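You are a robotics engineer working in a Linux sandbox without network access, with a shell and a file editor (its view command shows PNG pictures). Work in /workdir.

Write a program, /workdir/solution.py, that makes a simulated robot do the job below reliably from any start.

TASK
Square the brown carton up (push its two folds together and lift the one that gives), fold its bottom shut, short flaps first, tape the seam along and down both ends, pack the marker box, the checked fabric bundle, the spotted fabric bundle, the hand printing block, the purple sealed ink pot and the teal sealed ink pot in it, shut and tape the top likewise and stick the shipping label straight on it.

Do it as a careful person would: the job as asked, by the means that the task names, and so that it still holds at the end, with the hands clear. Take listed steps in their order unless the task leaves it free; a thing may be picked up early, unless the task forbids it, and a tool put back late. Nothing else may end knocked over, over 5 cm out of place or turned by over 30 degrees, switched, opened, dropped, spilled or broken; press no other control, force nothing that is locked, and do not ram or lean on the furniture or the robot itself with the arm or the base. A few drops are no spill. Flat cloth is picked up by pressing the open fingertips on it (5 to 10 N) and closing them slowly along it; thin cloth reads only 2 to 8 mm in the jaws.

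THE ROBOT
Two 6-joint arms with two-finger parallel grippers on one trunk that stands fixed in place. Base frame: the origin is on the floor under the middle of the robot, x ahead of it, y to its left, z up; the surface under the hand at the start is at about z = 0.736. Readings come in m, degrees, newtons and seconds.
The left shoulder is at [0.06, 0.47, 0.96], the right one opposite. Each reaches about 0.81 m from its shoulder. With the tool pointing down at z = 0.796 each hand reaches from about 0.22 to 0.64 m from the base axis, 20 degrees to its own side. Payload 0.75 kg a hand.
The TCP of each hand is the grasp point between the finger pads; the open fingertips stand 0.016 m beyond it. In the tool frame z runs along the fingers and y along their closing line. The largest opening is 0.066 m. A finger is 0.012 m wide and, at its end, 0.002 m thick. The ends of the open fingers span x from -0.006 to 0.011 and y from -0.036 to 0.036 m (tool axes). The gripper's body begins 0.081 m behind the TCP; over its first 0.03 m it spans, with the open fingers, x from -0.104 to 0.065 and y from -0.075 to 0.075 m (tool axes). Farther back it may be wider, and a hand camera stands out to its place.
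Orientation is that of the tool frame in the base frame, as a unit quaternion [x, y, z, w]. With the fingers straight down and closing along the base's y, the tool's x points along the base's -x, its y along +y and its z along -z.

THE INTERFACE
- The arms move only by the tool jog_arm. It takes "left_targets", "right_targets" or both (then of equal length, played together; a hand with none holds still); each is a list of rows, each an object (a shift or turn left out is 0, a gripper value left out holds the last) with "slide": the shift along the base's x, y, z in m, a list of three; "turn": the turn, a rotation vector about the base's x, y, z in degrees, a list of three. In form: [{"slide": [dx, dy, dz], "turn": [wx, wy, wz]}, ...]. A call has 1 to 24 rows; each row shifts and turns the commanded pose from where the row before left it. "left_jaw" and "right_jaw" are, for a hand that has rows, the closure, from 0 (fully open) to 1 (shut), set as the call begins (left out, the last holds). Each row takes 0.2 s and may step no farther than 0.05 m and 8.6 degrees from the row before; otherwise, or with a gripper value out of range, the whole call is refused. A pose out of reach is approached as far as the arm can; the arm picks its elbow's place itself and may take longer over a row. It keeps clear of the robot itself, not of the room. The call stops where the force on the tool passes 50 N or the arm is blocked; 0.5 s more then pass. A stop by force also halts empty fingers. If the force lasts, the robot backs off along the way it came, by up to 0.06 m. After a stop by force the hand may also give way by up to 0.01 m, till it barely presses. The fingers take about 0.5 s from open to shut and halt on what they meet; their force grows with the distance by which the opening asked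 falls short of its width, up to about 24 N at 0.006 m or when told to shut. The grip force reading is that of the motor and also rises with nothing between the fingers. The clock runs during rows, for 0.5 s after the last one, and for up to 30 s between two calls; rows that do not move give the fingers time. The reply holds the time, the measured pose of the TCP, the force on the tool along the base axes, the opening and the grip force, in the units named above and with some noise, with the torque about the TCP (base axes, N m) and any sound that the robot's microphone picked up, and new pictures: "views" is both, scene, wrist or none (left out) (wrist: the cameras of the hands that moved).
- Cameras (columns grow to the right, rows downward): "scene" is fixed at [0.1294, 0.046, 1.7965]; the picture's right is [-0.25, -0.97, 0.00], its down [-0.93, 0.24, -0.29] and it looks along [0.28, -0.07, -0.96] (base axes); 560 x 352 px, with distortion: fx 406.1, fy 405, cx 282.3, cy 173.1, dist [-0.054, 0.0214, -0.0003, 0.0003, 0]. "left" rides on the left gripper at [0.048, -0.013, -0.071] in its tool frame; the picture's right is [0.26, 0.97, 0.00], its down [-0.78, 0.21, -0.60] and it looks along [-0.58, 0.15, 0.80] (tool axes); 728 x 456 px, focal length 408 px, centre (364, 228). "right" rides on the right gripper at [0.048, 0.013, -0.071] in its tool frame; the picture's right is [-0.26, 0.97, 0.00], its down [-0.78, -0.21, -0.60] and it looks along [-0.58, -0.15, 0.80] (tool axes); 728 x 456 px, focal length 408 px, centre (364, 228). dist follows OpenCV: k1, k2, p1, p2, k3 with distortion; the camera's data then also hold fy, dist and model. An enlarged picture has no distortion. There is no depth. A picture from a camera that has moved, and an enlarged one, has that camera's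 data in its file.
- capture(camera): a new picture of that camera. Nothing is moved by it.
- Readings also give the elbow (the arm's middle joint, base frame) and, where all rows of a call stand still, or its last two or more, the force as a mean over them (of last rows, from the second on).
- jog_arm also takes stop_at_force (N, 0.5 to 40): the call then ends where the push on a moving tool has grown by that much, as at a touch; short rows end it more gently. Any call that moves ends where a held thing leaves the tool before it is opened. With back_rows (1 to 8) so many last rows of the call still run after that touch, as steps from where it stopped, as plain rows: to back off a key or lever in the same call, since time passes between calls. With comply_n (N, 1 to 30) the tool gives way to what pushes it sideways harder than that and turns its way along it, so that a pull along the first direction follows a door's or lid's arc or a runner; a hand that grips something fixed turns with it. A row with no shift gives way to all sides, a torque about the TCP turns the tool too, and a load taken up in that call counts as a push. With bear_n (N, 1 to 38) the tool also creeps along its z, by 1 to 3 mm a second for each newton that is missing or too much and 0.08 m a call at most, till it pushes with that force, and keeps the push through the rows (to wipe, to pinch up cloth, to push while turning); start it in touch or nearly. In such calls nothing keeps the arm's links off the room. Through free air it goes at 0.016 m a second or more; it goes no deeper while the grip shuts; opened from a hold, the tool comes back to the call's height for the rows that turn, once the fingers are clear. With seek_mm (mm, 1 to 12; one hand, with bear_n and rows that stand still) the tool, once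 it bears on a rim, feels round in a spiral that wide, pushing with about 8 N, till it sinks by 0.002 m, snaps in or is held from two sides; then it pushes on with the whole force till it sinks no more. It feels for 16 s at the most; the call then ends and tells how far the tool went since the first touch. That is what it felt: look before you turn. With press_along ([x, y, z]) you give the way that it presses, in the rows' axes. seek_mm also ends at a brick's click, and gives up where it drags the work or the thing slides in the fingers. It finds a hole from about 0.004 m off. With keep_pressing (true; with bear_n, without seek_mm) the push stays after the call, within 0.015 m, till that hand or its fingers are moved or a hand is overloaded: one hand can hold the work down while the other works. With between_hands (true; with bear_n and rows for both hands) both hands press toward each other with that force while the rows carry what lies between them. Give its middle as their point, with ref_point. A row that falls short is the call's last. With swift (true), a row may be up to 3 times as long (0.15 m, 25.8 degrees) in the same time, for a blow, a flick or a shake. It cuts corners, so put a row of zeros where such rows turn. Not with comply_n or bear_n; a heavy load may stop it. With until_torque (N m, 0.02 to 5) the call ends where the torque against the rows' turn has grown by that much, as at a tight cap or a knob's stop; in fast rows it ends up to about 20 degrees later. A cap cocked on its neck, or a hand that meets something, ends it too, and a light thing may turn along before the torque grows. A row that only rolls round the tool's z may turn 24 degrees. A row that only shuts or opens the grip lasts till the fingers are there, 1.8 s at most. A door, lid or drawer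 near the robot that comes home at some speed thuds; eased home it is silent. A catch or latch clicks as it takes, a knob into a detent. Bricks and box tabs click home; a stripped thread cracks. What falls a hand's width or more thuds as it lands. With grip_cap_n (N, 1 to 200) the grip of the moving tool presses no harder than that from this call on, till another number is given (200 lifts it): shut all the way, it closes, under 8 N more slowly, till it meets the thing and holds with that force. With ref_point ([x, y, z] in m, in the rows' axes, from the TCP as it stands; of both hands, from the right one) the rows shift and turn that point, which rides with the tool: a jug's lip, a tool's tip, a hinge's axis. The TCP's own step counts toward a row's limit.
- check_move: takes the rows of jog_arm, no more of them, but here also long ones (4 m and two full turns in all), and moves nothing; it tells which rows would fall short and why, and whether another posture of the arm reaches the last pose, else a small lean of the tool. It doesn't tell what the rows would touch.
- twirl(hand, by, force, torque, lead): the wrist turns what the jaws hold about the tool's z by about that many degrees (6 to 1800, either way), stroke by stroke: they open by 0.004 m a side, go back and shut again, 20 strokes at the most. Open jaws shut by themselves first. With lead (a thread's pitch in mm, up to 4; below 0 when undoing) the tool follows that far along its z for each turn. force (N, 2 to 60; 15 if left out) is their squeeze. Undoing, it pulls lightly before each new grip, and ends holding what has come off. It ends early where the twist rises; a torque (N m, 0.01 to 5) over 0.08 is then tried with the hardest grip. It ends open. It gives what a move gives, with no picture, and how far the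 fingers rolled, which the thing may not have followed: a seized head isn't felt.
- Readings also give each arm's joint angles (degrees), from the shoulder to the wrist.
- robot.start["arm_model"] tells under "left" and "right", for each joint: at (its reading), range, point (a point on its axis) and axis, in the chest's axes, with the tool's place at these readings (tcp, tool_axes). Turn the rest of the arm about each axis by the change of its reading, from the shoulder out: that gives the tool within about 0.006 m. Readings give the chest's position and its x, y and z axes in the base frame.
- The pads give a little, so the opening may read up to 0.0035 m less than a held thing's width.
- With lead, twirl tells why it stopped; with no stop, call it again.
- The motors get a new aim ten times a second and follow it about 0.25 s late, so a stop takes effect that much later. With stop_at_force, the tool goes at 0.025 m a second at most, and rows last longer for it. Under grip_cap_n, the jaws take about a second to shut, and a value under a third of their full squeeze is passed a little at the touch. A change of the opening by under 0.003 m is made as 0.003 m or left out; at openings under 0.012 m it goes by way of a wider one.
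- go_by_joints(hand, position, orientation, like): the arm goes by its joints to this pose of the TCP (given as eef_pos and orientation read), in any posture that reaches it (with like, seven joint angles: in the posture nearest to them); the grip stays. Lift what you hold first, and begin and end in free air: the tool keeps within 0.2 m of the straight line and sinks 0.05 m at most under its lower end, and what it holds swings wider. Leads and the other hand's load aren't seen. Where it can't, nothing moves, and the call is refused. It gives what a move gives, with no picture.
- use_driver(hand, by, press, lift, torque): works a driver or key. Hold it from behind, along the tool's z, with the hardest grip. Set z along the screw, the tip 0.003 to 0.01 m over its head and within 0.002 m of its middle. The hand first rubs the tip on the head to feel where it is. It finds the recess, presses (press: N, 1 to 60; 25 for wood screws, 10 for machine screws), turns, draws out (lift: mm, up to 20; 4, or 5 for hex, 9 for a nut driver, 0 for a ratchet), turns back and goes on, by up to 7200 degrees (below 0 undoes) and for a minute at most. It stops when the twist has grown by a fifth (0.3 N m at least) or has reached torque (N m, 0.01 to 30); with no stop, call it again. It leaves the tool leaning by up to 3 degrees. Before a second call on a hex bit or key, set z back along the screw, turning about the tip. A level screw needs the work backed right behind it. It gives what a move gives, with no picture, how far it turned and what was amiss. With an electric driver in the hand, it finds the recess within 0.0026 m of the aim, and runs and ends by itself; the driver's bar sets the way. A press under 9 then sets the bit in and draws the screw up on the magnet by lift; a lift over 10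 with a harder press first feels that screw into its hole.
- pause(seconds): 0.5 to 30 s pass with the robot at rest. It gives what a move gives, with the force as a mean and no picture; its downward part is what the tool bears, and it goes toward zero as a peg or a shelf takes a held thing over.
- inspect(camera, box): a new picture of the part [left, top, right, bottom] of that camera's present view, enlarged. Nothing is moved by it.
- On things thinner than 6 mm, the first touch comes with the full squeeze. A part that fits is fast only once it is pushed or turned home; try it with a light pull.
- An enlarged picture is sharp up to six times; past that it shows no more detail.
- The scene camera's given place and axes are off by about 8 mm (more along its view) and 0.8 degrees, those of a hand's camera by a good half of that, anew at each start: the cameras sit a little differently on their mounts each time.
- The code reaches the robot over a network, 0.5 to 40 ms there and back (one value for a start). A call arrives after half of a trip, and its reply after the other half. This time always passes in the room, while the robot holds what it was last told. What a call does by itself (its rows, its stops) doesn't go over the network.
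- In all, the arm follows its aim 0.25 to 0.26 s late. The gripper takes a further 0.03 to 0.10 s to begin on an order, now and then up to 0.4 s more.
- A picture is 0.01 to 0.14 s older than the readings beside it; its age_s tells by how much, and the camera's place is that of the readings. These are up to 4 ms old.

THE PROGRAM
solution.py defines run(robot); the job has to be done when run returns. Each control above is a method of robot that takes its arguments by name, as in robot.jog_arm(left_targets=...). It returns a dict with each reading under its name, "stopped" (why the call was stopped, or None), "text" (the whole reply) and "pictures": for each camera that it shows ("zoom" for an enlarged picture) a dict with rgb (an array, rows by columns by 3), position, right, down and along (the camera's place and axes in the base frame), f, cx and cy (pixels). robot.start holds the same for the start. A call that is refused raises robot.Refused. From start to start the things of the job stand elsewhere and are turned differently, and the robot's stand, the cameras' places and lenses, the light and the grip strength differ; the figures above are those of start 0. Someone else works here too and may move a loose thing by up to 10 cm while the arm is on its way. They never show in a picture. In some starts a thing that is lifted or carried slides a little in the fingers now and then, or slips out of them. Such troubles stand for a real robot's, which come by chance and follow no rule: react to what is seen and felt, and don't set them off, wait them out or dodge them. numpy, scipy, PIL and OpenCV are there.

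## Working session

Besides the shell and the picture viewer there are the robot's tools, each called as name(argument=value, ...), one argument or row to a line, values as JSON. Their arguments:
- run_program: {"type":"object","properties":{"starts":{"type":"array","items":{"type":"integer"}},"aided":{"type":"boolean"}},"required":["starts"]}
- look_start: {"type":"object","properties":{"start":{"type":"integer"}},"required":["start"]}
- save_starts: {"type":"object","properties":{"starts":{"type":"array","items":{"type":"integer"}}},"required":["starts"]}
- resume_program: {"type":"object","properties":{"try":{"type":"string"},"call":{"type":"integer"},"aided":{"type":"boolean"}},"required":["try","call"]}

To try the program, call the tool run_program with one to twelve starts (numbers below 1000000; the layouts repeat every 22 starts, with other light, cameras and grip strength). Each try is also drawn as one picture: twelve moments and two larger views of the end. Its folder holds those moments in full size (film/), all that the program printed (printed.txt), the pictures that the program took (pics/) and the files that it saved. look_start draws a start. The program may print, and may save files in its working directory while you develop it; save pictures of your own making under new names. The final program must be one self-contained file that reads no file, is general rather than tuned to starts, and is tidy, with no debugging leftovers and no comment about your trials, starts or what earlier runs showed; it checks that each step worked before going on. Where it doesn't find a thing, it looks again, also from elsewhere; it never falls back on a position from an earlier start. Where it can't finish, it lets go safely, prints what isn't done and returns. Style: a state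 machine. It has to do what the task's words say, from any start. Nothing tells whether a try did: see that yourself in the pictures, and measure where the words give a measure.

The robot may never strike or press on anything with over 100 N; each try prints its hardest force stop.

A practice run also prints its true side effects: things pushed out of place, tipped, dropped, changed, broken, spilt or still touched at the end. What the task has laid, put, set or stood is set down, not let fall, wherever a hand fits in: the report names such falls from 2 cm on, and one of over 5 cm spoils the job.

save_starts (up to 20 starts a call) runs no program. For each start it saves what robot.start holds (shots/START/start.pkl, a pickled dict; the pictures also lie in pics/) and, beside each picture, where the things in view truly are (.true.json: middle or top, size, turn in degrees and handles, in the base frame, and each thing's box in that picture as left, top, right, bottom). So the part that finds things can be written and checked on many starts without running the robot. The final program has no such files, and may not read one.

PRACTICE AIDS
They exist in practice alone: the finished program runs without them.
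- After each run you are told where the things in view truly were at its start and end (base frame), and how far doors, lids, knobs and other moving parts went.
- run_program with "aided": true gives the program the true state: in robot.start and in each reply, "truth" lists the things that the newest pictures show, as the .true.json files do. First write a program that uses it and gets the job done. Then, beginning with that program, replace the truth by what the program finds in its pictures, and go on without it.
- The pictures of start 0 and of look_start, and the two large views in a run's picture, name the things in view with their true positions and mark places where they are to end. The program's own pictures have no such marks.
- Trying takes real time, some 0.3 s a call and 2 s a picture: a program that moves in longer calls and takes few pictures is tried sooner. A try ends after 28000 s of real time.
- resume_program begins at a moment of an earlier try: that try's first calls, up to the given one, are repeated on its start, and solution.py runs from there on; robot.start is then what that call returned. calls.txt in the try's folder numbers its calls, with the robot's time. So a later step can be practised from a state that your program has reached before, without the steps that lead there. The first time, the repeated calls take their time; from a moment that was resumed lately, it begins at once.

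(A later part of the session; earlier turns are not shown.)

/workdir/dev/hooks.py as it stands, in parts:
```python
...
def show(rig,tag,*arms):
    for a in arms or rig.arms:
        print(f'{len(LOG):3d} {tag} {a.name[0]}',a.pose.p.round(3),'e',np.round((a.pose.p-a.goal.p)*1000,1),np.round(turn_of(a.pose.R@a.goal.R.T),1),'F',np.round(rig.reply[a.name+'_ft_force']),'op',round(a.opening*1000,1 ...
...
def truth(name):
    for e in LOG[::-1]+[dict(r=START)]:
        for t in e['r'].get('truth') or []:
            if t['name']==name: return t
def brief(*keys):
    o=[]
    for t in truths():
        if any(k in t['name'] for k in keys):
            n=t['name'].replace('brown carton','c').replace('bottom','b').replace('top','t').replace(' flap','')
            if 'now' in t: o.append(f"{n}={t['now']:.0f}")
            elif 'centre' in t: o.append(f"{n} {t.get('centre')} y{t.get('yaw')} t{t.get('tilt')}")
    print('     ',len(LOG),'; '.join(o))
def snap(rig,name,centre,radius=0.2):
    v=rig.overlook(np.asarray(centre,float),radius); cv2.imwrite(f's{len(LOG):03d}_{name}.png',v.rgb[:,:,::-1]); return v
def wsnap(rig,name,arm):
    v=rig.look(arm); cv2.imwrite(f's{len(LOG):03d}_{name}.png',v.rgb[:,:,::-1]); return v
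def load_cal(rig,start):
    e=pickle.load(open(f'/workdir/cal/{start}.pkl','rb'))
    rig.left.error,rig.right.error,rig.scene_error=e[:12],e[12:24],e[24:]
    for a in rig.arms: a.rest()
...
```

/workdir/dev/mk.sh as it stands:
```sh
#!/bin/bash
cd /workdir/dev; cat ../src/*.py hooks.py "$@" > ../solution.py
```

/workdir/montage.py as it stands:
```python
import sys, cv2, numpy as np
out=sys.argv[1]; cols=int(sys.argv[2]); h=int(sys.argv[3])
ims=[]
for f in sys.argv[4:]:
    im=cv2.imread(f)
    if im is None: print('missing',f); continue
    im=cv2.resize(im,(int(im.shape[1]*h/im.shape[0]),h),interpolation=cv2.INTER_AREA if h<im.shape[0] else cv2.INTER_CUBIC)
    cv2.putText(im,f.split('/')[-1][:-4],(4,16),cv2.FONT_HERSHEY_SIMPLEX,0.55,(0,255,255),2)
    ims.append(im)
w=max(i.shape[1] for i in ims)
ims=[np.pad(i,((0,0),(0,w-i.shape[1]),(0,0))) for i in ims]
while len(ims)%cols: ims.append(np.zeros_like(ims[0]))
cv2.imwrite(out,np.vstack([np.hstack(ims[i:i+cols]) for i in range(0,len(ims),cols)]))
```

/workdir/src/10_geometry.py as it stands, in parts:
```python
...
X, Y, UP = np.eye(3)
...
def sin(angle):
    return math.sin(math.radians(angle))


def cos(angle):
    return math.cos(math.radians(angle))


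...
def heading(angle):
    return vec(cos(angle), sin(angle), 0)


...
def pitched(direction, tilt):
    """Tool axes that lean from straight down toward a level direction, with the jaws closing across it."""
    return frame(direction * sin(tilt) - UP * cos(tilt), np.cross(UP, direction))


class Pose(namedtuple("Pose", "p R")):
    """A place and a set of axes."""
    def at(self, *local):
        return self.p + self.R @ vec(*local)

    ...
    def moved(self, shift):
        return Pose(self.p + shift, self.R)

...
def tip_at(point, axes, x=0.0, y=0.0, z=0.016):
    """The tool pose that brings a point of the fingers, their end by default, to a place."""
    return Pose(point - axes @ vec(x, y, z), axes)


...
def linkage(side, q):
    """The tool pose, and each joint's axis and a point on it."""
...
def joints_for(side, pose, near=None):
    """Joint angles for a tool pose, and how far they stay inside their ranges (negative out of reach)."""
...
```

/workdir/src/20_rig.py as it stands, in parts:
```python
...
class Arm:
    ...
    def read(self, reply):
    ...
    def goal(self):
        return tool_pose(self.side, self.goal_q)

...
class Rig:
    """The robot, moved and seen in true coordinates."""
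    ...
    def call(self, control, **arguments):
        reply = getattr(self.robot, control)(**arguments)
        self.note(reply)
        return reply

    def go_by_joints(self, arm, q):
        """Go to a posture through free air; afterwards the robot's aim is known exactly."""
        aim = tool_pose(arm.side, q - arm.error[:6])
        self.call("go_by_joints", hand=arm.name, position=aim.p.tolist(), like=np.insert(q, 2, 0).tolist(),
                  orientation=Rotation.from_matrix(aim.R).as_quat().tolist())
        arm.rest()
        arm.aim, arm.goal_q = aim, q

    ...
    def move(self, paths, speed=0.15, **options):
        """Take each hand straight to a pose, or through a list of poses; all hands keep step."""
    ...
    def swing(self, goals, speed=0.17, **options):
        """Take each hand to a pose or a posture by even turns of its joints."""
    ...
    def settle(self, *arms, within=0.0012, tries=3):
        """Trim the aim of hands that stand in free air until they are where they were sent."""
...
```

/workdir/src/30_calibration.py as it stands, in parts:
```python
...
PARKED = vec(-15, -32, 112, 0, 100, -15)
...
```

```bash
cd /workdir/dev; mkdir -p ../cal; cp ../runs/009_start0/errors.pkl ../cal/0.pkl; cat > sheet.sh <<'E'
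#!/bin/bash
# sheet.sh cols height [run]
cd /workdir; d=${3:-$(ls -dt runs/* | head -1)}; python3 montage.py tmp/m.png ${1:-3} ${2:-330} $d/s*.png
E
chmod +x sheet.sh; cat > s1.py <<'E'

def main(robot):
    rig=Rig(robot); load_cal(rig,0); L,R=rig.arms
    for a in rig.arms: rig.go_by_joints(a,PARKED)
    c=truth('brown carton'); C=np.array(c['centre']); C[2]=c['foot_top_z'][0]
    v=heading(c['yaw']+90-0.4); u=np.cross(UP,v)
    C=C-v*0.02
    def poses(th,gapL,gapR,shift):
        FL=C+u*(0.12-shift); FR=FL-u*(0.24+0.17*cos(th))+UP*(0.17*sin(th)+0.004)
        tl=np.interp(th,[2,20,90],[8,8,44]); tr=np.interp(th,[2,20,90],[5,10,25])
        return tip_at(FL+u*gapL+UP*np.interp(th,[2,90],[0.002,0.004]),pitched(-u,tl),x=-0.007),tip_at(FR-u*gapR-UP*np.interp(th,[2,40],[0.008,0.014]),pitched(u,tr),x=-0.008)
    a,b=poses(2,0.008,0.008,0)
    rig.swing({L:a.moved(UP*0.12),R:b.moved(UP*0.12)},jaws={L:1,R:1})
    rig.move({L:a.moved(UP*0.01),R:b.moved(UP*0.01)},speed=0.1); rig.settle(L,R)
    rig.move({L:a,R:b},speed=0.03); show(rig,'down')
    a,b=poses(2,-0.004,-0.004,0); rig.move({L:a,R:b},speed=0.02,views='scene'); show(rig,'in'); brief('left wall')
    snap(rig,'in',C-u*0.08); wsnap(rig,'l',L); wsnap(rig,'r',R)
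    last=2
    for th in (8,20,45,70,90,100):
        P=[poses(t,-0.004,-0.004,0.085*(1-cos(t))) for t in np.linspace(last,th,5)[1:]]; last=th
        rig.move({L:[p[0] for p in P],R:[p[1] for p in P]},speed=0.04,views='scene'); show(rig,f'th{th}'); brief('left wall'); print(truth('brown carton'))
        if th in (20,70,100): snap(rig,f'th{th}',C-u*0.08)
    rig.move({R:R.goal.moved(-u*0.08+UP*0.05)},speed=0.05,views='scene'); brief('left wall','right wall')
    rig.call('pause',seconds=5); snap(rig,'free',C-u*0.08); brief('left wall','right wall')
E
./mk.sh s1.py
```

```text
(no output)
```

run_program(
  starts=[0],
  aided=true,
)

```text
start 0: the program ran to its end; ended at 32 s after 23 calls; force stops 1, the hardest at 68 N; side effects: kit carton left is still touched; picture: runs/010_start0/film.png
truly, at the start (base frame, m): brown carton middle [0.433, 0.046, 0.738], turned -90.0 degrees; marker box middle [0.609, 0.271, 0.746], turned -94.0 degrees; brown carton inside top [0.388, 0.047, 0.824], turned -90.0 degrees; checked fabric bundle middle [0.354, 0.337, 0.752], turned -85.0 degrees; spotted fabric bundle middle [0.499, 0.336, 0.752], turned -85.0 degrees; hand printing block middle [0.509, 0.236, 0.757], turned -82.0 degrees; sealed ink pot middle [0.329, 0.237, 0.756], turned -70.0 degrees; sealed ink pot middle [0.419, 0.237, 0.756], turned -70.0 degrees; shipping label middle [0.425, -0.494, 0.811], turned -90.0 degrees; brown carton back bottom flap middle [0.338, -0.123, 0.747], turned to 0.0 degrees (shut 90.0, open 0.0); brown carton front bottom flap middle [0.339, 0.047, 0.738], turned to 0.0 degrees (shut 90.0, open 0.0); brown carton left bottom flap middle [0.343, 0.082, 0.744], turned to 0.0 degrees (shut 90.0,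 open 0.0); brown carton back wall middle [0.432, -0.123, 0.747], turned to 178.0 degrees (shut 90.0, open 0.0); tissue paper pack middle [0.555, 0.531, 0.751], turned -88.0 degrees; brown carton left wall middle [0.433, 0.082, 0.744], turned to 2.0 degrees (shut 90.0, open 0.0); brown carton back top flap middle [0.526, -0.124, 0.747], turned to 0.0 degrees (shut 90.0, open 0.0)
truly, at the end (base frame, m): brown carton middle [0.439, -0.029, 0.738], turned -89.0 degrees; marker box middle [0.609, 0.271, 0.746], turned -94.0 degrees; brown carton inside top [0.394, -0.03, 0.824], turned -89.0 degrees; checked fabric bundle middle [0.354, 0.337, 0.752], turned -85.0 degrees; spotted fabric bundle middle [0.499, 0.336, 0.752], turned -85.0 degrees; hand printing block middle [0.509, 0.236, 0.757], turned -82.0 degrees; sealed ink pot middle [0.329, 0.237, 0.756], turned -70.0 degrees; sealed ink pot middle [0.374, 0.27, 0.756], turned -75.0 degrees; shipping label middle [0.425, -0.494, 0.811], turned -90.0 degrees; brown carton left wall middle [0.438, 0.006, 0.744], turned to 2.0 degrees (shut 90.0, open 0.0); brown carton left bottom flap middle [0.348, 0.004, 0.744], turned to 0.0 degrees (shut 90.0, open 0.0); brown carton left top flap middle [0.528, 0.008, 0.744], turned to 0.0 degrees (shut 90.0, open 0.0); brown carton front bottom flap middle [0.345, -0.032, 0.738], turned to 0.0 degrees (shut 90.0, open 0.0); brown carton front top flap middle [0.532, -0.027, 0.738], turned to 0.0 degrees (shut 90.0, open 0.0); brown carton back wall middle [0.443, -0.199, 0.747], turned to 178.0 degrees (shut 90.0, open 0.0); brown carton back bottom flap middle [0.349, -0.201, 0.747], turned to 0.0 degrees (shut 90.0, open 0.0)
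truly, parts that move: brown carton back bottom flap turns from 90 (shut) to 0 (open) degrees: 0 at the start, 0 to 0 on the way, 0 at the end; brown carton front bottom flap turns from 90 (shut) to 0 (open) degrees: 0 at the start, 0 to 0 on the way, 0 at the end; brown carton left bottom flap turns from 90 (shut) to 0 (open) degrees: 0 at the start, 0 to 0 on the way, 0 at the end; brown carton back wall turns from 90 (shut) to 0 (open) degrees: 178 at the start, 178 to 178 on the way, 178 at the end; brown carton left wall turns from 90 (shut) to 0 (open) degrees: 2 at the start, 2 to 2 on the way, 2 at the end; brown carton back top flap turns from 90 (shut) to 0 (open) degrees: 0 at the start, 0 to 0 on the way, 0 at the end; brown carton front top flap turns from 90 (shut) to 0 (open) degrees: 0 at the start, 0 to 0 on the way, 0 at the end; brown carton left top flap turns from 90 (shut) to 0 (open) degrees: 0 at the start, 0 to 0 on the way, 0 at the end
 8 in l [0.417 0.182 0.753] e [ 3.3 10.3  0. ] [0.4 0.8 1.3] F [-13.  14.  10.] op 0.0
  8 in r [ 0.411 -0.261  0.752] e [  0.5 -12.1  -1.1] [-0.9  1.  -1.5] F [-14. -12.  13.] op 0.0
      8 c left wall=2
 12 th8 l [0.417 0.178 0.753] e [3.4 7.5 0.4] [0.3 0.5 0.9] F [-10.  12.   8.] op 0.0
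 12 th8 r [ 0.41  -0.249  0.768] e [-0.5  0.  -1.8] [-0.3  0.2  0.2] F [ 9.  5. -6.] op 0.0
      12 c left wall=2
{'name': 'brown carton', 'centre': [0.433, 0.047, 0.738], 'size': [0.24, 0.101, 0.004], 'yaw': -90.0, 'tilt': 0, 'foot_top_z': [0.736, 0.739]}
 13 th20 l [0.417 0.173 0.753] e [2.8 6.8 0.1] [0.3 0.4 0.9] F [-11.  10.   7.] op 0.0
 13 th20 r [ 0.409 -0.245  0.8  ] e [-1.7  0.1 -1.4] [-0.1  0.1  0.3] F [ 8.  6. -6.] op 0.0
      13 c left wall=2
{'name': 'brown carton', 'centre': [0.433, 0.047, 0.738], 'size': [0.24, 0.101, 0.004], 'yaw': -90.0, 'tilt': 0, 'foot_top_z': [0.736, 0.739]}
 15 th45 l [0.418 0.157 0.754] e [4.4 7.5 2.9] [0.2 0.6 0.9] F [-0.  5. 17.] op 0.0
 15 th45 r [ 0.411 -0.228  0.858] e [-0.6 -0.9 -1.9] [-0.2  0.1  0.2] F [ 0.  1. -7.] op 0.0
      15 c left wall=2
{'name': 'brown carton', 'centre': [0.43, 0.03, 0.738], 'size': [0.24, 0.101, 0.004], 'yaw': -89.0, 'tilt': 0, 'foot_top_z': [0.736, 0.739]}
16 STOPPED stopped in row 6 (left hand): the force on the tool passed its limit at 68 N (the readings are from after the stop); the commanded pose is now the mea
 16 th70 l [0.419 0.148 0.755] e [0. 0. 0.] [0. 0. 0.] F [ 5. -8. -3.] op 0.3
 16 th70 r [ 0.411 -0.211  0.883] e [0. 0. 0.] [0. 0. 0.] F [1. 1. 2.] op 0.0
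      16 c left wall=2
{'name': 'brown carton', 'centre': [0.43, 0.014, 0.738], 'size': [0.24, 0.101, 0.004], 'yaw': -88.0, 'tilt': 0, 'foot_top_z': [0.736, 0.739]}
 18 th90 l [0.429 0.107 0.761] e [16.1 14.1 14.1] [-0.3 -0.9  1.8] F [-8. 10. 13.] op 0.0
 18 th90 r [ 0.414 -0.17   0.913] e [ 2.2 -0.9  5.5] [ 0.5 -0.8 -0.4] F [-8. -4.  1.] op 0.0
      18 c left wall=2
{'name': 'brown carton', 'centre': [0.436, -0.016, 0.738], 'size': [0.24, 0.101, 0.004], 'yaw': -88.0, 'tilt': 0, 'foot_top_z': [0.736, 0.739]}
 19 th100 l [0.432 0.095 0.761] e [18.9 16.6 14.2] [-0.9 -0.9  2.5] F [-9. 12. 14.] op 0.0
 19 th100 r [ 0.414 -0.156  0.91 ] e [ 2.1 -1.4  5.3] [ 0.3 -1.  -0.3] F [-8. -6.  1.] op 0.0
      19 c left wall=2
{'name': 'brown carton', 'centre': [0.439, -0.028, 0.738], 'size': [0.24, 0.101, 0.004], 'yaw': -89.0, 'tilt': 0, 'foot_top_z': [0.736, 0.739]}
      21 c left wall=2; c right wall=2
      23 c left wall=2; c right wall=2
```

```bash
cd /workdir/dev; ./sheet.sh 3 300; cat $(ls -dt ../runs/* | head -1)/printed.txt | cut -c1-170 | head -22
```

```text
  7 down l [0.417 0.183 0.755] e [ 3.  -0.8  2. ] [-0.2 -0.3  0.2] F [-4.  3.  4.] op 0.0
  7 down r [ 0.411 -0.262  0.752] e [-0.2 -0.4 -1. ] [-0.1  0.2 -0. ] F [-4. -3.  4.] op 0.0
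  8 in l [0.417 0.182 0.753] e [ 3.3 10.3  0. ] [0.4 0.8 1.3] F [-13.  14.  10.] op 0.0
  8 in r [ 0.411 -0.261  0.752] e [  0.5 -12.1  -1.1] [-0.9  1.  -1.5] F [-14. -12.  13.] op 0.0
      8 c left wall=2
 12 th8 l [0.417 0.178 0.753] e [3.4 7.5 0.4] [0.3 0.5 0.9] F [-10.  12.   8.] op 0.0
 12 th8 r [ 0.41  -0.249  0.768] e [-0.5  0.  -1.8] [-0.3  0.2  0.2] F [ 9.  5. -6.] op 0.0
      12 c left wall=2
{'name': 'brown carton', 'centre': [0.433, 0.047, 0.738], 'size': [0.24, 0.101, 0.004], 'yaw': -90.0, 'tilt': 0, 'foot_top_z': [0.736, 0.739]}
 13 th20 l [0.417 0.173 0.753] e [2.8 6.8 0.1] [0.3 0.4 0.9] F [-11.  10.   7.] op 0.0
 13 th20 r [ 0.409 -0.245  0.8  ] e [-1.7  0.1 -1.4] [-0.1  0.1  0.3] F [ 8.  6. -6.] op 0.0
      13 c left wall=2
{'name': 'brown carton', 'centre': [0.433, 0.047, 0.738], 'size': [0.24, 0.101, 0.004], 'yaw': -90.0, 'tilt': 0, 'foot_top_z': [0.736, 0.739]}
 15 th45 l [0.418 0.157 0.754] e [4.4 7.5 2.9] [0.2 0.6 0.9] F [-0.  5. 17.] op 0.0
 15 th45 r [ 0.411 -0.228  0.858] e [-0.6 -0.9 -1.9] [-0.2  0.1  0.2] F [ 0.  1. -7.] op 0.0
      15 c left wall=2
{'name': 'brown carton', 'centre': [0.43, 0.03, 0.738], 'size': [0.24, 0.101, 0.004], 'yaw': -89.0, 'tilt': 0, 'foot_top_z': [0.736, 0.739]}
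16 STOPPED stopped in row 6 (left hand): the force on the tool passed its limit at 68 N (the readings are from after the stop); the commanded pose is now the mea
 16 th70 l [0.419 0.148 0.755] e [0. 0. 0.] [0. 0. 0.] F [ 5. -8. -3.] op 0.3
 16 th70 r [ 0.411 -0.211  0.883] e [0. 0. 0.] [0. 0. 0.] F [1. 1. 2.] op 0.0
      16 c left wall=2
{'name': 'brown carton', 'centre': [0.43, 0.014, 0.738], 'size': [0.24, 0.101, 0.004], 'yaw': -88.0, 'tilt': 0, 'foot_top_z': [0.736, 0.739]}
```

View /workdir/tmp/m.png

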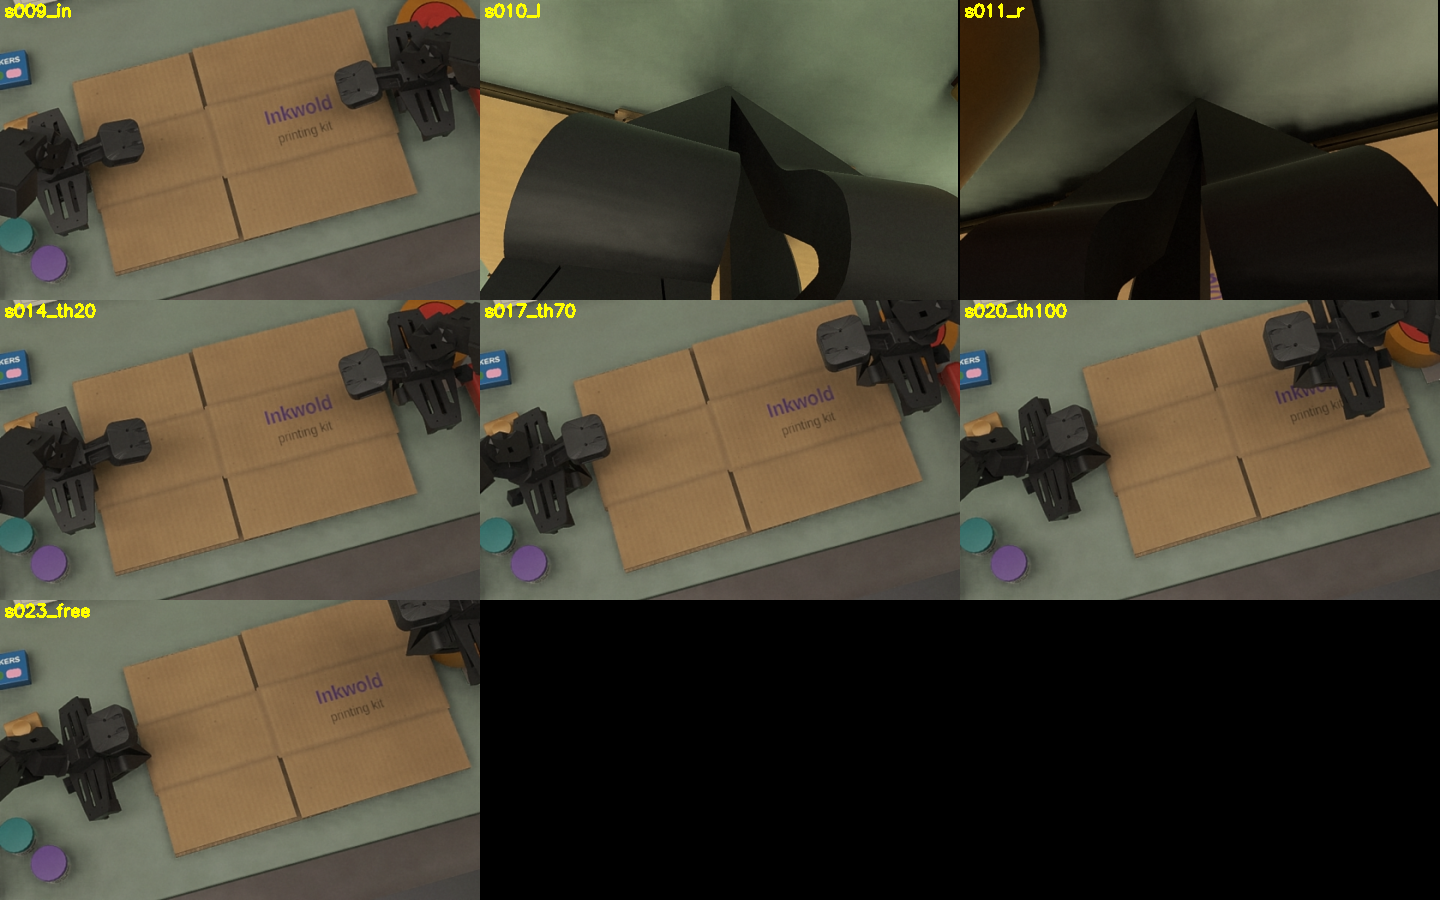

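```bash
cd /workdir/dev; cat > s1.py <<'E'

def main(robot):
    rig=Rig(robot); load_cal(rig,0); L,R=rig.arms
    for a in rig.arms: rig.go_by_joints(a,PARKED)
    c=truth('brown carton'); C=np.array(c['centre']); C[2]=c['foot_top_z'][0]
    v=heading(c['yaw']+90-0.4); u=np.cross(UP,v)
    C=C-v*0.02
    def poses(th,gapL,gapR,shift):
        FL=C+u*(0.12-shift); FR=FL-u*(0.24+0.17*cos(th))+UP*(0.17*sin(th)+0.004)
        tl=np.interp(th,[2,20,90],[10,10,44]); tr=np.interp(th,[2,20,90],[12,14,25])
        a=tip_at(FL+u*gapL,pitched(-u,tl),x=-0.005); a=a.moved(UP*(C[2]+0.0035-a.at(0.0095,0,0.016)[2]))
        return a,tip_at(FR-u*gapR-UP*np.interp(th,[2,40],[0.004,0.014]),pitched(u,tr),x=-0.005)
    a,b=poses(2,0.008,0.008,0)
    rig.swing({L:a.moved(UP*0.12),R:b.moved(UP*0.12)},jaws={L:1,R:1})
    rig.move({L:a.moved(UP*0.01),R:b.moved(UP*0.01)},speed=0.1); rig.settle(L,R)
    rig.move({L:a,R:b},speed=0.03); show(rig,'down')
    for g in (0.002,-0.002,-0.006):
        a,b=poses(2,g,g,0); rig.move({L:a,R:b},speed=0.02,views='scene'); show(rig,'in'); brief('left wall')
    snap(rig,'in',C-u*0.08)
    last=2
    for th in (5,10,20,45,70,90,100):
        P=[poses(t,-0.005,-0.005,0.085*(1-cos(t))) for t in np.linspace(last,th,5)[1:]]; last=th
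        if rig.move({L:[p[0] for p in P],R:[p[1] for p in P]},speed=0.04,views='scene'): break
        show(rig,f'th{th}'); brief('left wall')
        if th in (20,70,100): snap(rig,f'th{th}',C-u*0.08)
        if th==20 and truth('brown carton left wall')['now']<5: return
    rig.move({R:R.goal.moved(-u*0.08+UP*0.05)},speed=0.05,views='scene'); brief('left wall','right wall')
    rig.call('pause',seconds=5); snap(rig,'free',C-u*0.08); brief('left wall','right wall')
E
./mk.sh s1.py
```

```text
(no output)
```

run_program(
  starts=[0],
  aided=true,
)

```text
start 0: the program ran to its end; ended at 18 s after 15 calls; force stops 0; side effects: kit carton left is still touched; picture: runs/011_start0/film.png
truly, at the start (base frame, m): brown carton middle [0.433, 0.046, 0.738], turned -90.0 degrees; marker box middle [0.609, 0.271, 0.746], turned -94.0 degrees; brown carton inside top [0.388, 0.047, 0.824], turned -90.0 degrees; checked fabric bundle middle [0.354, 0.337, 0.752], turned -85.0 degrees; spotted fabric bundle middle [0.499, 0.336, 0.752], turned -85.0 degrees; hand printing block middle [0.509, 0.236, 0.757], turned -82.0 degrees; sealed ink pot middle [0.329, 0.237, 0.756], turned -70.0 degrees; sealed ink pot middle [0.419, 0.237, 0.756], turned -70.0 degrees; shipping label middle [0.425, -0.494, 0.811], turned -90.0 degrees; brown carton back bottom flap middle [0.338, -0.123, 0.747], turned to 0.0 degrees (shut 90.0, open 0.0); brown carton front bottom flap middle [0.339, 0.047, 0.738], turned to 0.0 degrees (shut 90.0, open 0.0); brown carton left bottom flap middle [0.343, 0.082, 0.744], turned to 0.0 degrees (shut 90.0, open 0.0); brown carton back wall middle [0.432, -0.123, 0.747], turned to 178.0 degrees (shut 90.0, open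 0.0); tissue paper pack middle [0.555, 0.531, 0.751], turned -88.0 degrees; brown carton left wall middle [0.433, 0.082, 0.744], turned to 2.0 degrees (shut 90.0, open 0.0); brown carton back top flap middle [0.526, -0.124, 0.747], turned to 0.0 degrees (shut 90.0, open 0.0)
truly, at the end (base frame, m): brown carton middle [0.43, 0.042, 0.738], turned -89.0 degrees; marker box middle [0.609, 0.271, 0.746], turned -94.0 degrees; brown carton inside top [0.386, 0.042, 0.824], turned -89.0 degrees; checked fabric bundle middle [0.354, 0.337, 0.752], turned -85.0 degrees; spotted fabric bundle middle [0.499, 0.336, 0.752], turned -85.0 degrees; hand printing block middle [0.509, 0.236, 0.757], turned -82.0 degrees; sealed ink pot middle [0.329, 0.237, 0.756], turned -70.0 degrees; sealed ink pot middle [0.419, 0.237, 0.756], turned -70.0 degrees; shipping label middle [0.425, -0.494, 0.811], turned -90.0 degrees; brown carton left wall middle [0.43, 0.077, 0.744], turned to 2.0 degrees (shut 90.0, open 0.0); brown carton right wall middle [0.433, -0.163, 0.741], turned to 2.0 degrees (shut 90.0, open 0.0); brown carton right bottom flap middle [0.343, -0.164, 0.74], turned to -0.0 degrees (shut 90.0, open 0.0); brown carton left bottom flap middle [0.34, 0.076, 0.744], turned to 0.0 degrees (shut 90.0, open 0.0); red tape gun middle [0.459, -0.341, 0.765], turned 4.0 degrees; brown carton back wall middle [0.433, -0.128, 0.747], turned to 178.0 degrees (shut 90.0, open 0.0); brown carton left top flap middle [0.52, 0.079, 0.744], turned to 0.0 degrees (shut 90.0, open 0.0)
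truly, parts that move: brown carton back bottom flap turns from 90 (shut) to 0 (open) degrees: 0 at the start, 0 to 0 on the way, 0 at the end; brown carton front bottom flap turns from 90 (shut) to 0 (open) degrees: 0 at the start, 0 to 0.1 on the way, 0.1 at the end; brown carton left bottom flap turns from 90 (shut) to 0 (open) degrees: 0 at the start, 0 to 0 on the way, 0 at the end; brown carton back wall turns from 90 (shut) to 0 (open) degrees: 178 at the start, 178 to 178 on the way, 178 at the end; brown carton left wall turns from 90 (shut) to 0 (open) degrees: 2 at the start, 2 to 2 on the way, 2 at the end; brown carton back top flap turns from 90 (shut) to 0 (open) degrees: 0 at the start, 0 to 0 on the way, 0 at the end; brown carton front top flap turns from 90 (shut) to 0 (open) degrees: 0 at the start, 0 to 0 on the way, 0 at the end; brown carton left top flap turns from 90 (shut) to 0 (open) degrees: 0 at the start, 0 to 0 on the way, 0 at the end
  7 down l [0.413 0.183 0.757] e [-1.   1.  -0.2] [ 0.2  0.1 -0.1] F [-3.  2.  4.] op 0.0
  7 down r [ 0.412 -0.259  0.757] e [ 1.1  1.  -0. ] [ 0.1 -0.2 -0. ] F [-1. -1.  4.] op 0.0
  8 in l [0.415 0.178 0.757] e [1.2 1.8 0.1] [ 0.  -0.1 -0.1] F [-9.  7.  3.] op 0.0
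  8 in r [ 0.41  -0.255  0.755] e [-1.1 -1.4 -1.9] [-0.1  0.1 -0.1] F [-8. -3.  3.] op 0.0
      8 c left wall=2
  9 in l [0.415 0.173 0.758] e [0.8 1.1 0.8] [-0. -0. -0.] F [-9.  7.  3.] op 0.0
  9 in r [ 0.409 -0.251  0.755] e [-1.5 -1.2 -1.8] [-0.1  0.1 -0.1] F [-7. -5.  3.] op 0.0
      9 c left wall=2
 10 in l [0.416 0.172 0.757] e [2.4 4.3 0.3] [0.2 0.1 0.2] F [-10.  10.   3.] op 0.0
 10 in r [ 0.41  -0.25   0.754] e [-0.8 -4.3 -3. ] [-0.3  0.3 -0.6] F [-8. -7.  3.] op 0.0
      10 c left wall=2
 12 th5 l [0.416 0.172 0.757] e [2.5 3.6 0.3] [0.2 0.1 0.2] F [-3.  2.  0.] op 0.0
 12 th5 r [ 0.409 -0.25   0.761] e [-1.6 -3.6 -3.5] [-0.5  0.6 -0.1] F [  9.   4. -10.] op 0.0
      12 c left wall=2
 13 th10 l [0.415 0.17  0.757] e [1.  2.9 0.1] [ 0.1  0.1 -0.1] F [-9.  7.  4.] op 0.0
 13 th10 r [ 0.41  -0.247  0.776] e [-1.1 -1.2 -2.2] [-0.4  0.5 -0.1] F [ 7.  4. -7.] op 0.0
      13 c left wall=2
 14 th20 l [0.415 0.167 0.756] e [ 1.4  3.1 -0.6] [0.1 0.  0.1] F [-8.  7.  3.] op 0.0
 14 th20 r [ 0.41  -0.243  0.801] e [-1.  -0.4 -2.4] [-0.2  0.5 -0.5] F [-1.  0. -8.] op 0.0
      14 c left wall=2
```

```bash
cd /workdir/dev; cat > lib.py <<'E'
import glob as _g
exec(''.join(open(f).read() for f in sorted(_g.glob('/workdir/src/*.py'))))
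import json,pickle,glob,os,sys,time
np.set_printoptions(precision=4,suppress=True,linewidth=200)
def rundir(n,start=None): return glob.glob(f'/workdir/runs/{int(n):03d}_start{"*" if start is None else start}')[0]
def getlog(n,start=None): return pickle.load(open(rundir(n,start)+'/log.pkl','rb'))
def out(im,name='m'): cv2.imwrite(f'/workdir/tmp/{name}.png',np.ascontiguousarray(im[:,:,::-1]))
def loadpic(f):
    f=f[:-4] if f.endswith('.png') else f
    p=json.load(open(f+'.json'))
    p={k:(np.array(v) if isinstance(v,list) else v) for k,v in p.items()}
    p['rgb']=cv2.imread(f+'.png')[:,:,::-1].copy()
    return p
def tile(ims,cols):
    h=max(i.shape[0] for i in ims);w=max(i.shape[1] for i in ims)
    ims=[np.pad(i,((0,h-i.shape[0]),(0,w-i.shape[1]),(0,0))) for i in ims]
    while len(ims)%cols: ims.append(np.zeros_like(ims[0]))
    return np.vstack([np.hstack(ims[i:i+cols]) for i in range(0,len(ims),cols)])
E
cat > t.py <<'E'
exec(open('/workdir/dev/lib.py').read())
for n,rows in ((7,(4,5,6,7,8,9)),(10,(7,8,12,18,19))):
  log=getlog(n)
  for e in log:
    if e['n'] not in rows: continue
    for h,s in (('left',1),):
        r=e['r']; q=np.delete(r[h+'_joint angles'],2)
        pose=Pose(np.array(r[h+'_eef_pos']),Rotation.from_quat(r[h+'_orientation']).as_matrix())
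        q=joints_for(s,pose,q)[0]; qc=joints_for(s,Pose(*(e['cmd'] if 'cmd' in e else e['aim'])[h]),q)[0]
        t,ax,pt=linkage(s,q); J=np.c_[np.cross(ax,t.p-pt),ax]
        print(n,e['n'],(q-qc).round(2),(J@np.r_[r[h+'_ft_force'],r[h+'_ft_torque']]).round(2),r[h+'_ft_force'],r[h+'_ft_torque'])
E
python3 t.py
```

```text
7 4 [-0.64 -0.6   0.04  1.14  1.08 -1.57] [ 0.33 -2.85 -0.62  0.04  0.54 -0.09] [-2.2, 1.1, 7.7] [0.15, 0.08, -0.12]
7 5 [-0.85 -1.88  0.23  1.28  1.79 -0.94] [ -0.58 -10.04  -0.79  -0.08   1.91   0.07] [-10.8, 9.3, 28.2] [0.43, -0.34, 0.17]
7 6 [-0.84 -1.33  0.2   1.56  1.31 -1.27] [-0.97 -7.72 -0.36 -0.12  1.16  0.14] [-9.3, 8.7, 21.3] [0.15, -0.76, 0.37]
7 7 [-1.41 -1.7   0.86  1.55  1.28 -1.22] [-0.73 -6.15  3.46 -0.46  3.01  0.19] [-17.4, 14.1, 22.3] [0.18, -0.72, 0.4]
7 8 [-2.   -1.97  1.3   1.52  1.5  -0.87] [-1.43 -6.65  4.34 -0.62  3.56  0.32] [-19.7, 17.4, 25.0] [0.25, -0.75, 0.54]
7 9 [-2.6  -2.16  1.66  1.41  1.76 -0.05] [-1.87 -7.91  6.1  -0.78  4.9   0.51] [-25.6, 22.6, 31.3] [0.38, -0.75, 0.73]
10 7 [-0.05  0.13  0.58 -0.44  0.03  0.3 ] [ 0.28 -0.75  1.23 -0.15  1.14 -0.11] [-4.0, 2.8, 4.3] [0.19, 0.16, -0.14]
10 8 [-1.26  0.03  1.29 -0.07  0.3  -0.23] [-1.25 -0.64  5.44 -0.68  3.63  0.08] [-13.0, 13.7, 10.2] [0.25, 0.14, 0.06]
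10 12 [-0.94  0.12  1.02 -0.19  0.21 -0.3 ] [-1.27 -0.52  4.24 -0.51  2.61  0.11] [-10.3, 11.5, 7.5] [-0.04, -0.13, 0.13]
10 18 [-2.46 -1.55  1.02 -1.67  0.01  1.15] [-0.95 -4.37  0.96 -0.42  1.07 -0.1 ] [-7.7, 9.7, 13.1] [0.32, -0.16, 0.04]
10 19 [-2.93 -1.49  1.48  0.33  0.54 -0.72] [-1.1  -4.28  1.67 -0.36  1.7   0.07] [-9.1, 12.1, 13.8] [-0.11, 0.22, -0.13]
```

```bash
cd /workdir; ls; cat src/10_geometry.py
```

```text
cal
dev
montage.py
pics
runs
shots
solution.py
src
start0
tmp
"""Erect, pack, tape and label a carton with two arms."""

import math
from collections import namedtuple

import cv2
import numpy as np
from scipy import optimize, sparse
from scipy.spatial.transform import Rotation


class Trouble(Exception):
    """A step did not work and cannot be put right."""


# ---------------------------------------------------------------- geometry
# Lengths are in metres and angles in degrees.

X, Y, UP = np.eye(3)


def vec(*values):
    return np.array(values, float)


def norm(v):
    return float(np.linalg.norm(v))


def unit(v):
    return np.asarray(v, float) / norm(v)


def sin(angle):
    return math.sin(math.radians(angle))


def cos(angle):
    return math.cos(math.radians(angle))


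def atan2(y, x):
    return math.degrees(math.atan2(y, x))


def wrap(angle, period=360.0):
    return (angle + period / 2) % period - period / 2


def heading(angle):
    return vec(cos(angle), sin(angle), 0)


def bearing(v):
    return atan2(v[1], v[0])


def level(v):
    return vec(v[0], v[1], 0)


def rot(axis, angle):
    x, y, z = unit(axis)
    cross = np.array([[0, -z, y], [z, 0, -x], [-y, x, 0]])
    return np.eye(3) + sin(angle) * cross + (1 - cos(angle)) * cross @ cross


def turned(turn):
    return Rotation.from_rotvec(turn, degrees=True).as_matrix()


def turn_of(axes):
    return Rotation.from_matrix(axes).as_rotvec(degrees=True)


def frame(z, y):
    """Axes with the given z, and a y as near to the given one as may be."""
    z = unit(z)
    y = unit(y - z * (y @ z))
    return np.column_stack([np.cross(y, z), y, z])


def pitched(direction, tilt):
    """Tool axes that lean from straight down toward a level direction, with the jaws closing across it."""
    return frame(direction * sin(tilt) - UP * cos(tilt), np.cross(UP, direction))


class Pose(namedtuple("Pose", "p R")):
    """A place and a set of axes."""

    def at(self, *local):
        return self.p + self.R @ vec(*local)

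    def points(self, local):
        return self.p + np.asarray(local) @ self.R.T

    def local(self, points):
        return (np.asarray(points) - self.p) @ self.R

    def then(self, other):
        return Pose(self.p + self.R @ other.p, self.R @ other.R)

    def inverse(self):
        return Pose(-self.R.T @ self.p, self.R.T)

    def moved(self, shift):
        return Pose(self.p + shift, self.R)

    def swung(self, point, axis, angle):
        R = rot(axis, angle)
        return Pose(point + R @ (self.p - point), R @ self.R)

    def toward(self, other, share):
        return Pose(self.p + share * (other.p - self.p), turned(share * turn_of(other.R @ self.R.T)) @ self.R)


def tip_at(point, axes, x=0.0, y=0.0, z=0.016):
    """The tool pose that brings a point of the fingers, their end by default, to a place."""
    return Pose(point - axes @ vec(x, y, z), axes)


# -------------------------------------------------------------- kinematics
# Joint vectors leave out the fixed third joint. `side` is 1 for the left arm and -1 for the right.

JOINT_RANGE = np.array([[-175, 175], [-104, 70], [2, 178], [-175, 175], [-105, 126], [-175, 175]], float)
UPPER_ARM, FOREARM, HAND = vec(0.06, 0, 0.3), 0.3, 0.1997


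def shoulder(side):
    return vec(0.06, 0.47 * side, 0.96)


def linkage(side, q):
    """The tool pose, and each joint's axis and a point on it."""
    waist = rot(UP, -side * q[0])
    upper = waist @ rot(Y, q[1])
    fore = upper @ rot(Y, q[2])
    rolled = fore @ rot(UP, -side * q[3])
    tool = rolled @ rot(Y, q[4]) @ rot(UP, -side * q[5])
    elbow = shoulder(side) + upper @ UPPER_ARM
    wrist = elbow + fore[:, 2] * FOREARM
    axes = np.array([-side * UP, waist[:, 1], waist[:, 1], -side * fore[:, 2], rolled[:, 1], -side * tool[:, 2]])
    points = np.array([shoulder(side), shoulder(side), elbow, wrist, wrist, wrist])
    return Pose(wrist + tool[:, 2] * HAND, tool), axes, points


def tool_pose(side, q):
    return linkage(side, q)[0]


def joints_for(side, pose, near=None):
    """Joint angles for a tool pose, and how far they stay inside their ranges (negative out of reach)."""
    d = pose.at(0, 0, -HAND) - shoulder(side)
    a, b = norm(UPPER_ARM), FOREARM
    c = min(max(norm(d), 0.02), a + b - 1e-6)
    crank = atan2(UPPER_ARM[0], UPPER_ARM[2])
    lift = atan2(norm(d[:2]), d[2]) - math.degrees(math.acos((a * a + c * c - b * b) / (2 * a * c))) - crank
    bend = 180 - math.degrees(math.acos((a * a + b * b - c * c) / (2 * a * b))) + crank
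    W = (rot(UP, bearing(d)) @ rot(Y, lift + bend)).T @ pose.R
    q = vec(-side * bearing(d), lift, bend, -side * atan2(W[1, 2], W[0, 2]),
            atan2(norm(W[:2, 2]), W[2, 2]), -side * atan2(W[2, 1], -W[2, 0]))
    if near is not None:
        flipped = q * vec(1, 1, 1, 1, -1, 1) + vec(0, 0, 0, 180, 0, 180)
        q = min((near + wrap(option - near) for option in (q, flipped)), key=lambda o: np.abs(o - near).sum())
    margin = min((q - JOINT_RANGE[:, 0]).min(), (JOINT_RANGE[:, 1] - q).min())
    return q, float(min(margin, 1000 * (a + b - norm(d))))


def weight_torques(side, q):
    """The torques (N m) with which the arm's own weight loads its joints."""
    tool, axes, points = linkage(side, q)
    base, elbow, wrist = points[1:4]
    masses = ((1, 0.8, base + 0.63 * (elbow - base)), (2, 0.33, elbow + 0.37 * (wrist - elbow)),
              (3, 0.42, elbow + 0.83 * (wrist - elbow)), (4, 0.12, tool.at(0, 0, -0.153)),
              (5, 0.55, tool.at(-0.012, 0, -0.1)))
    torques = np.zeros(6)
    for joint, mass, centre in masses:
        torques[:joint + 1] += (np.cross(centre - points, -9.81 * mass * UP) * axes).sum(1)[:joint + 1]
    return torques
```

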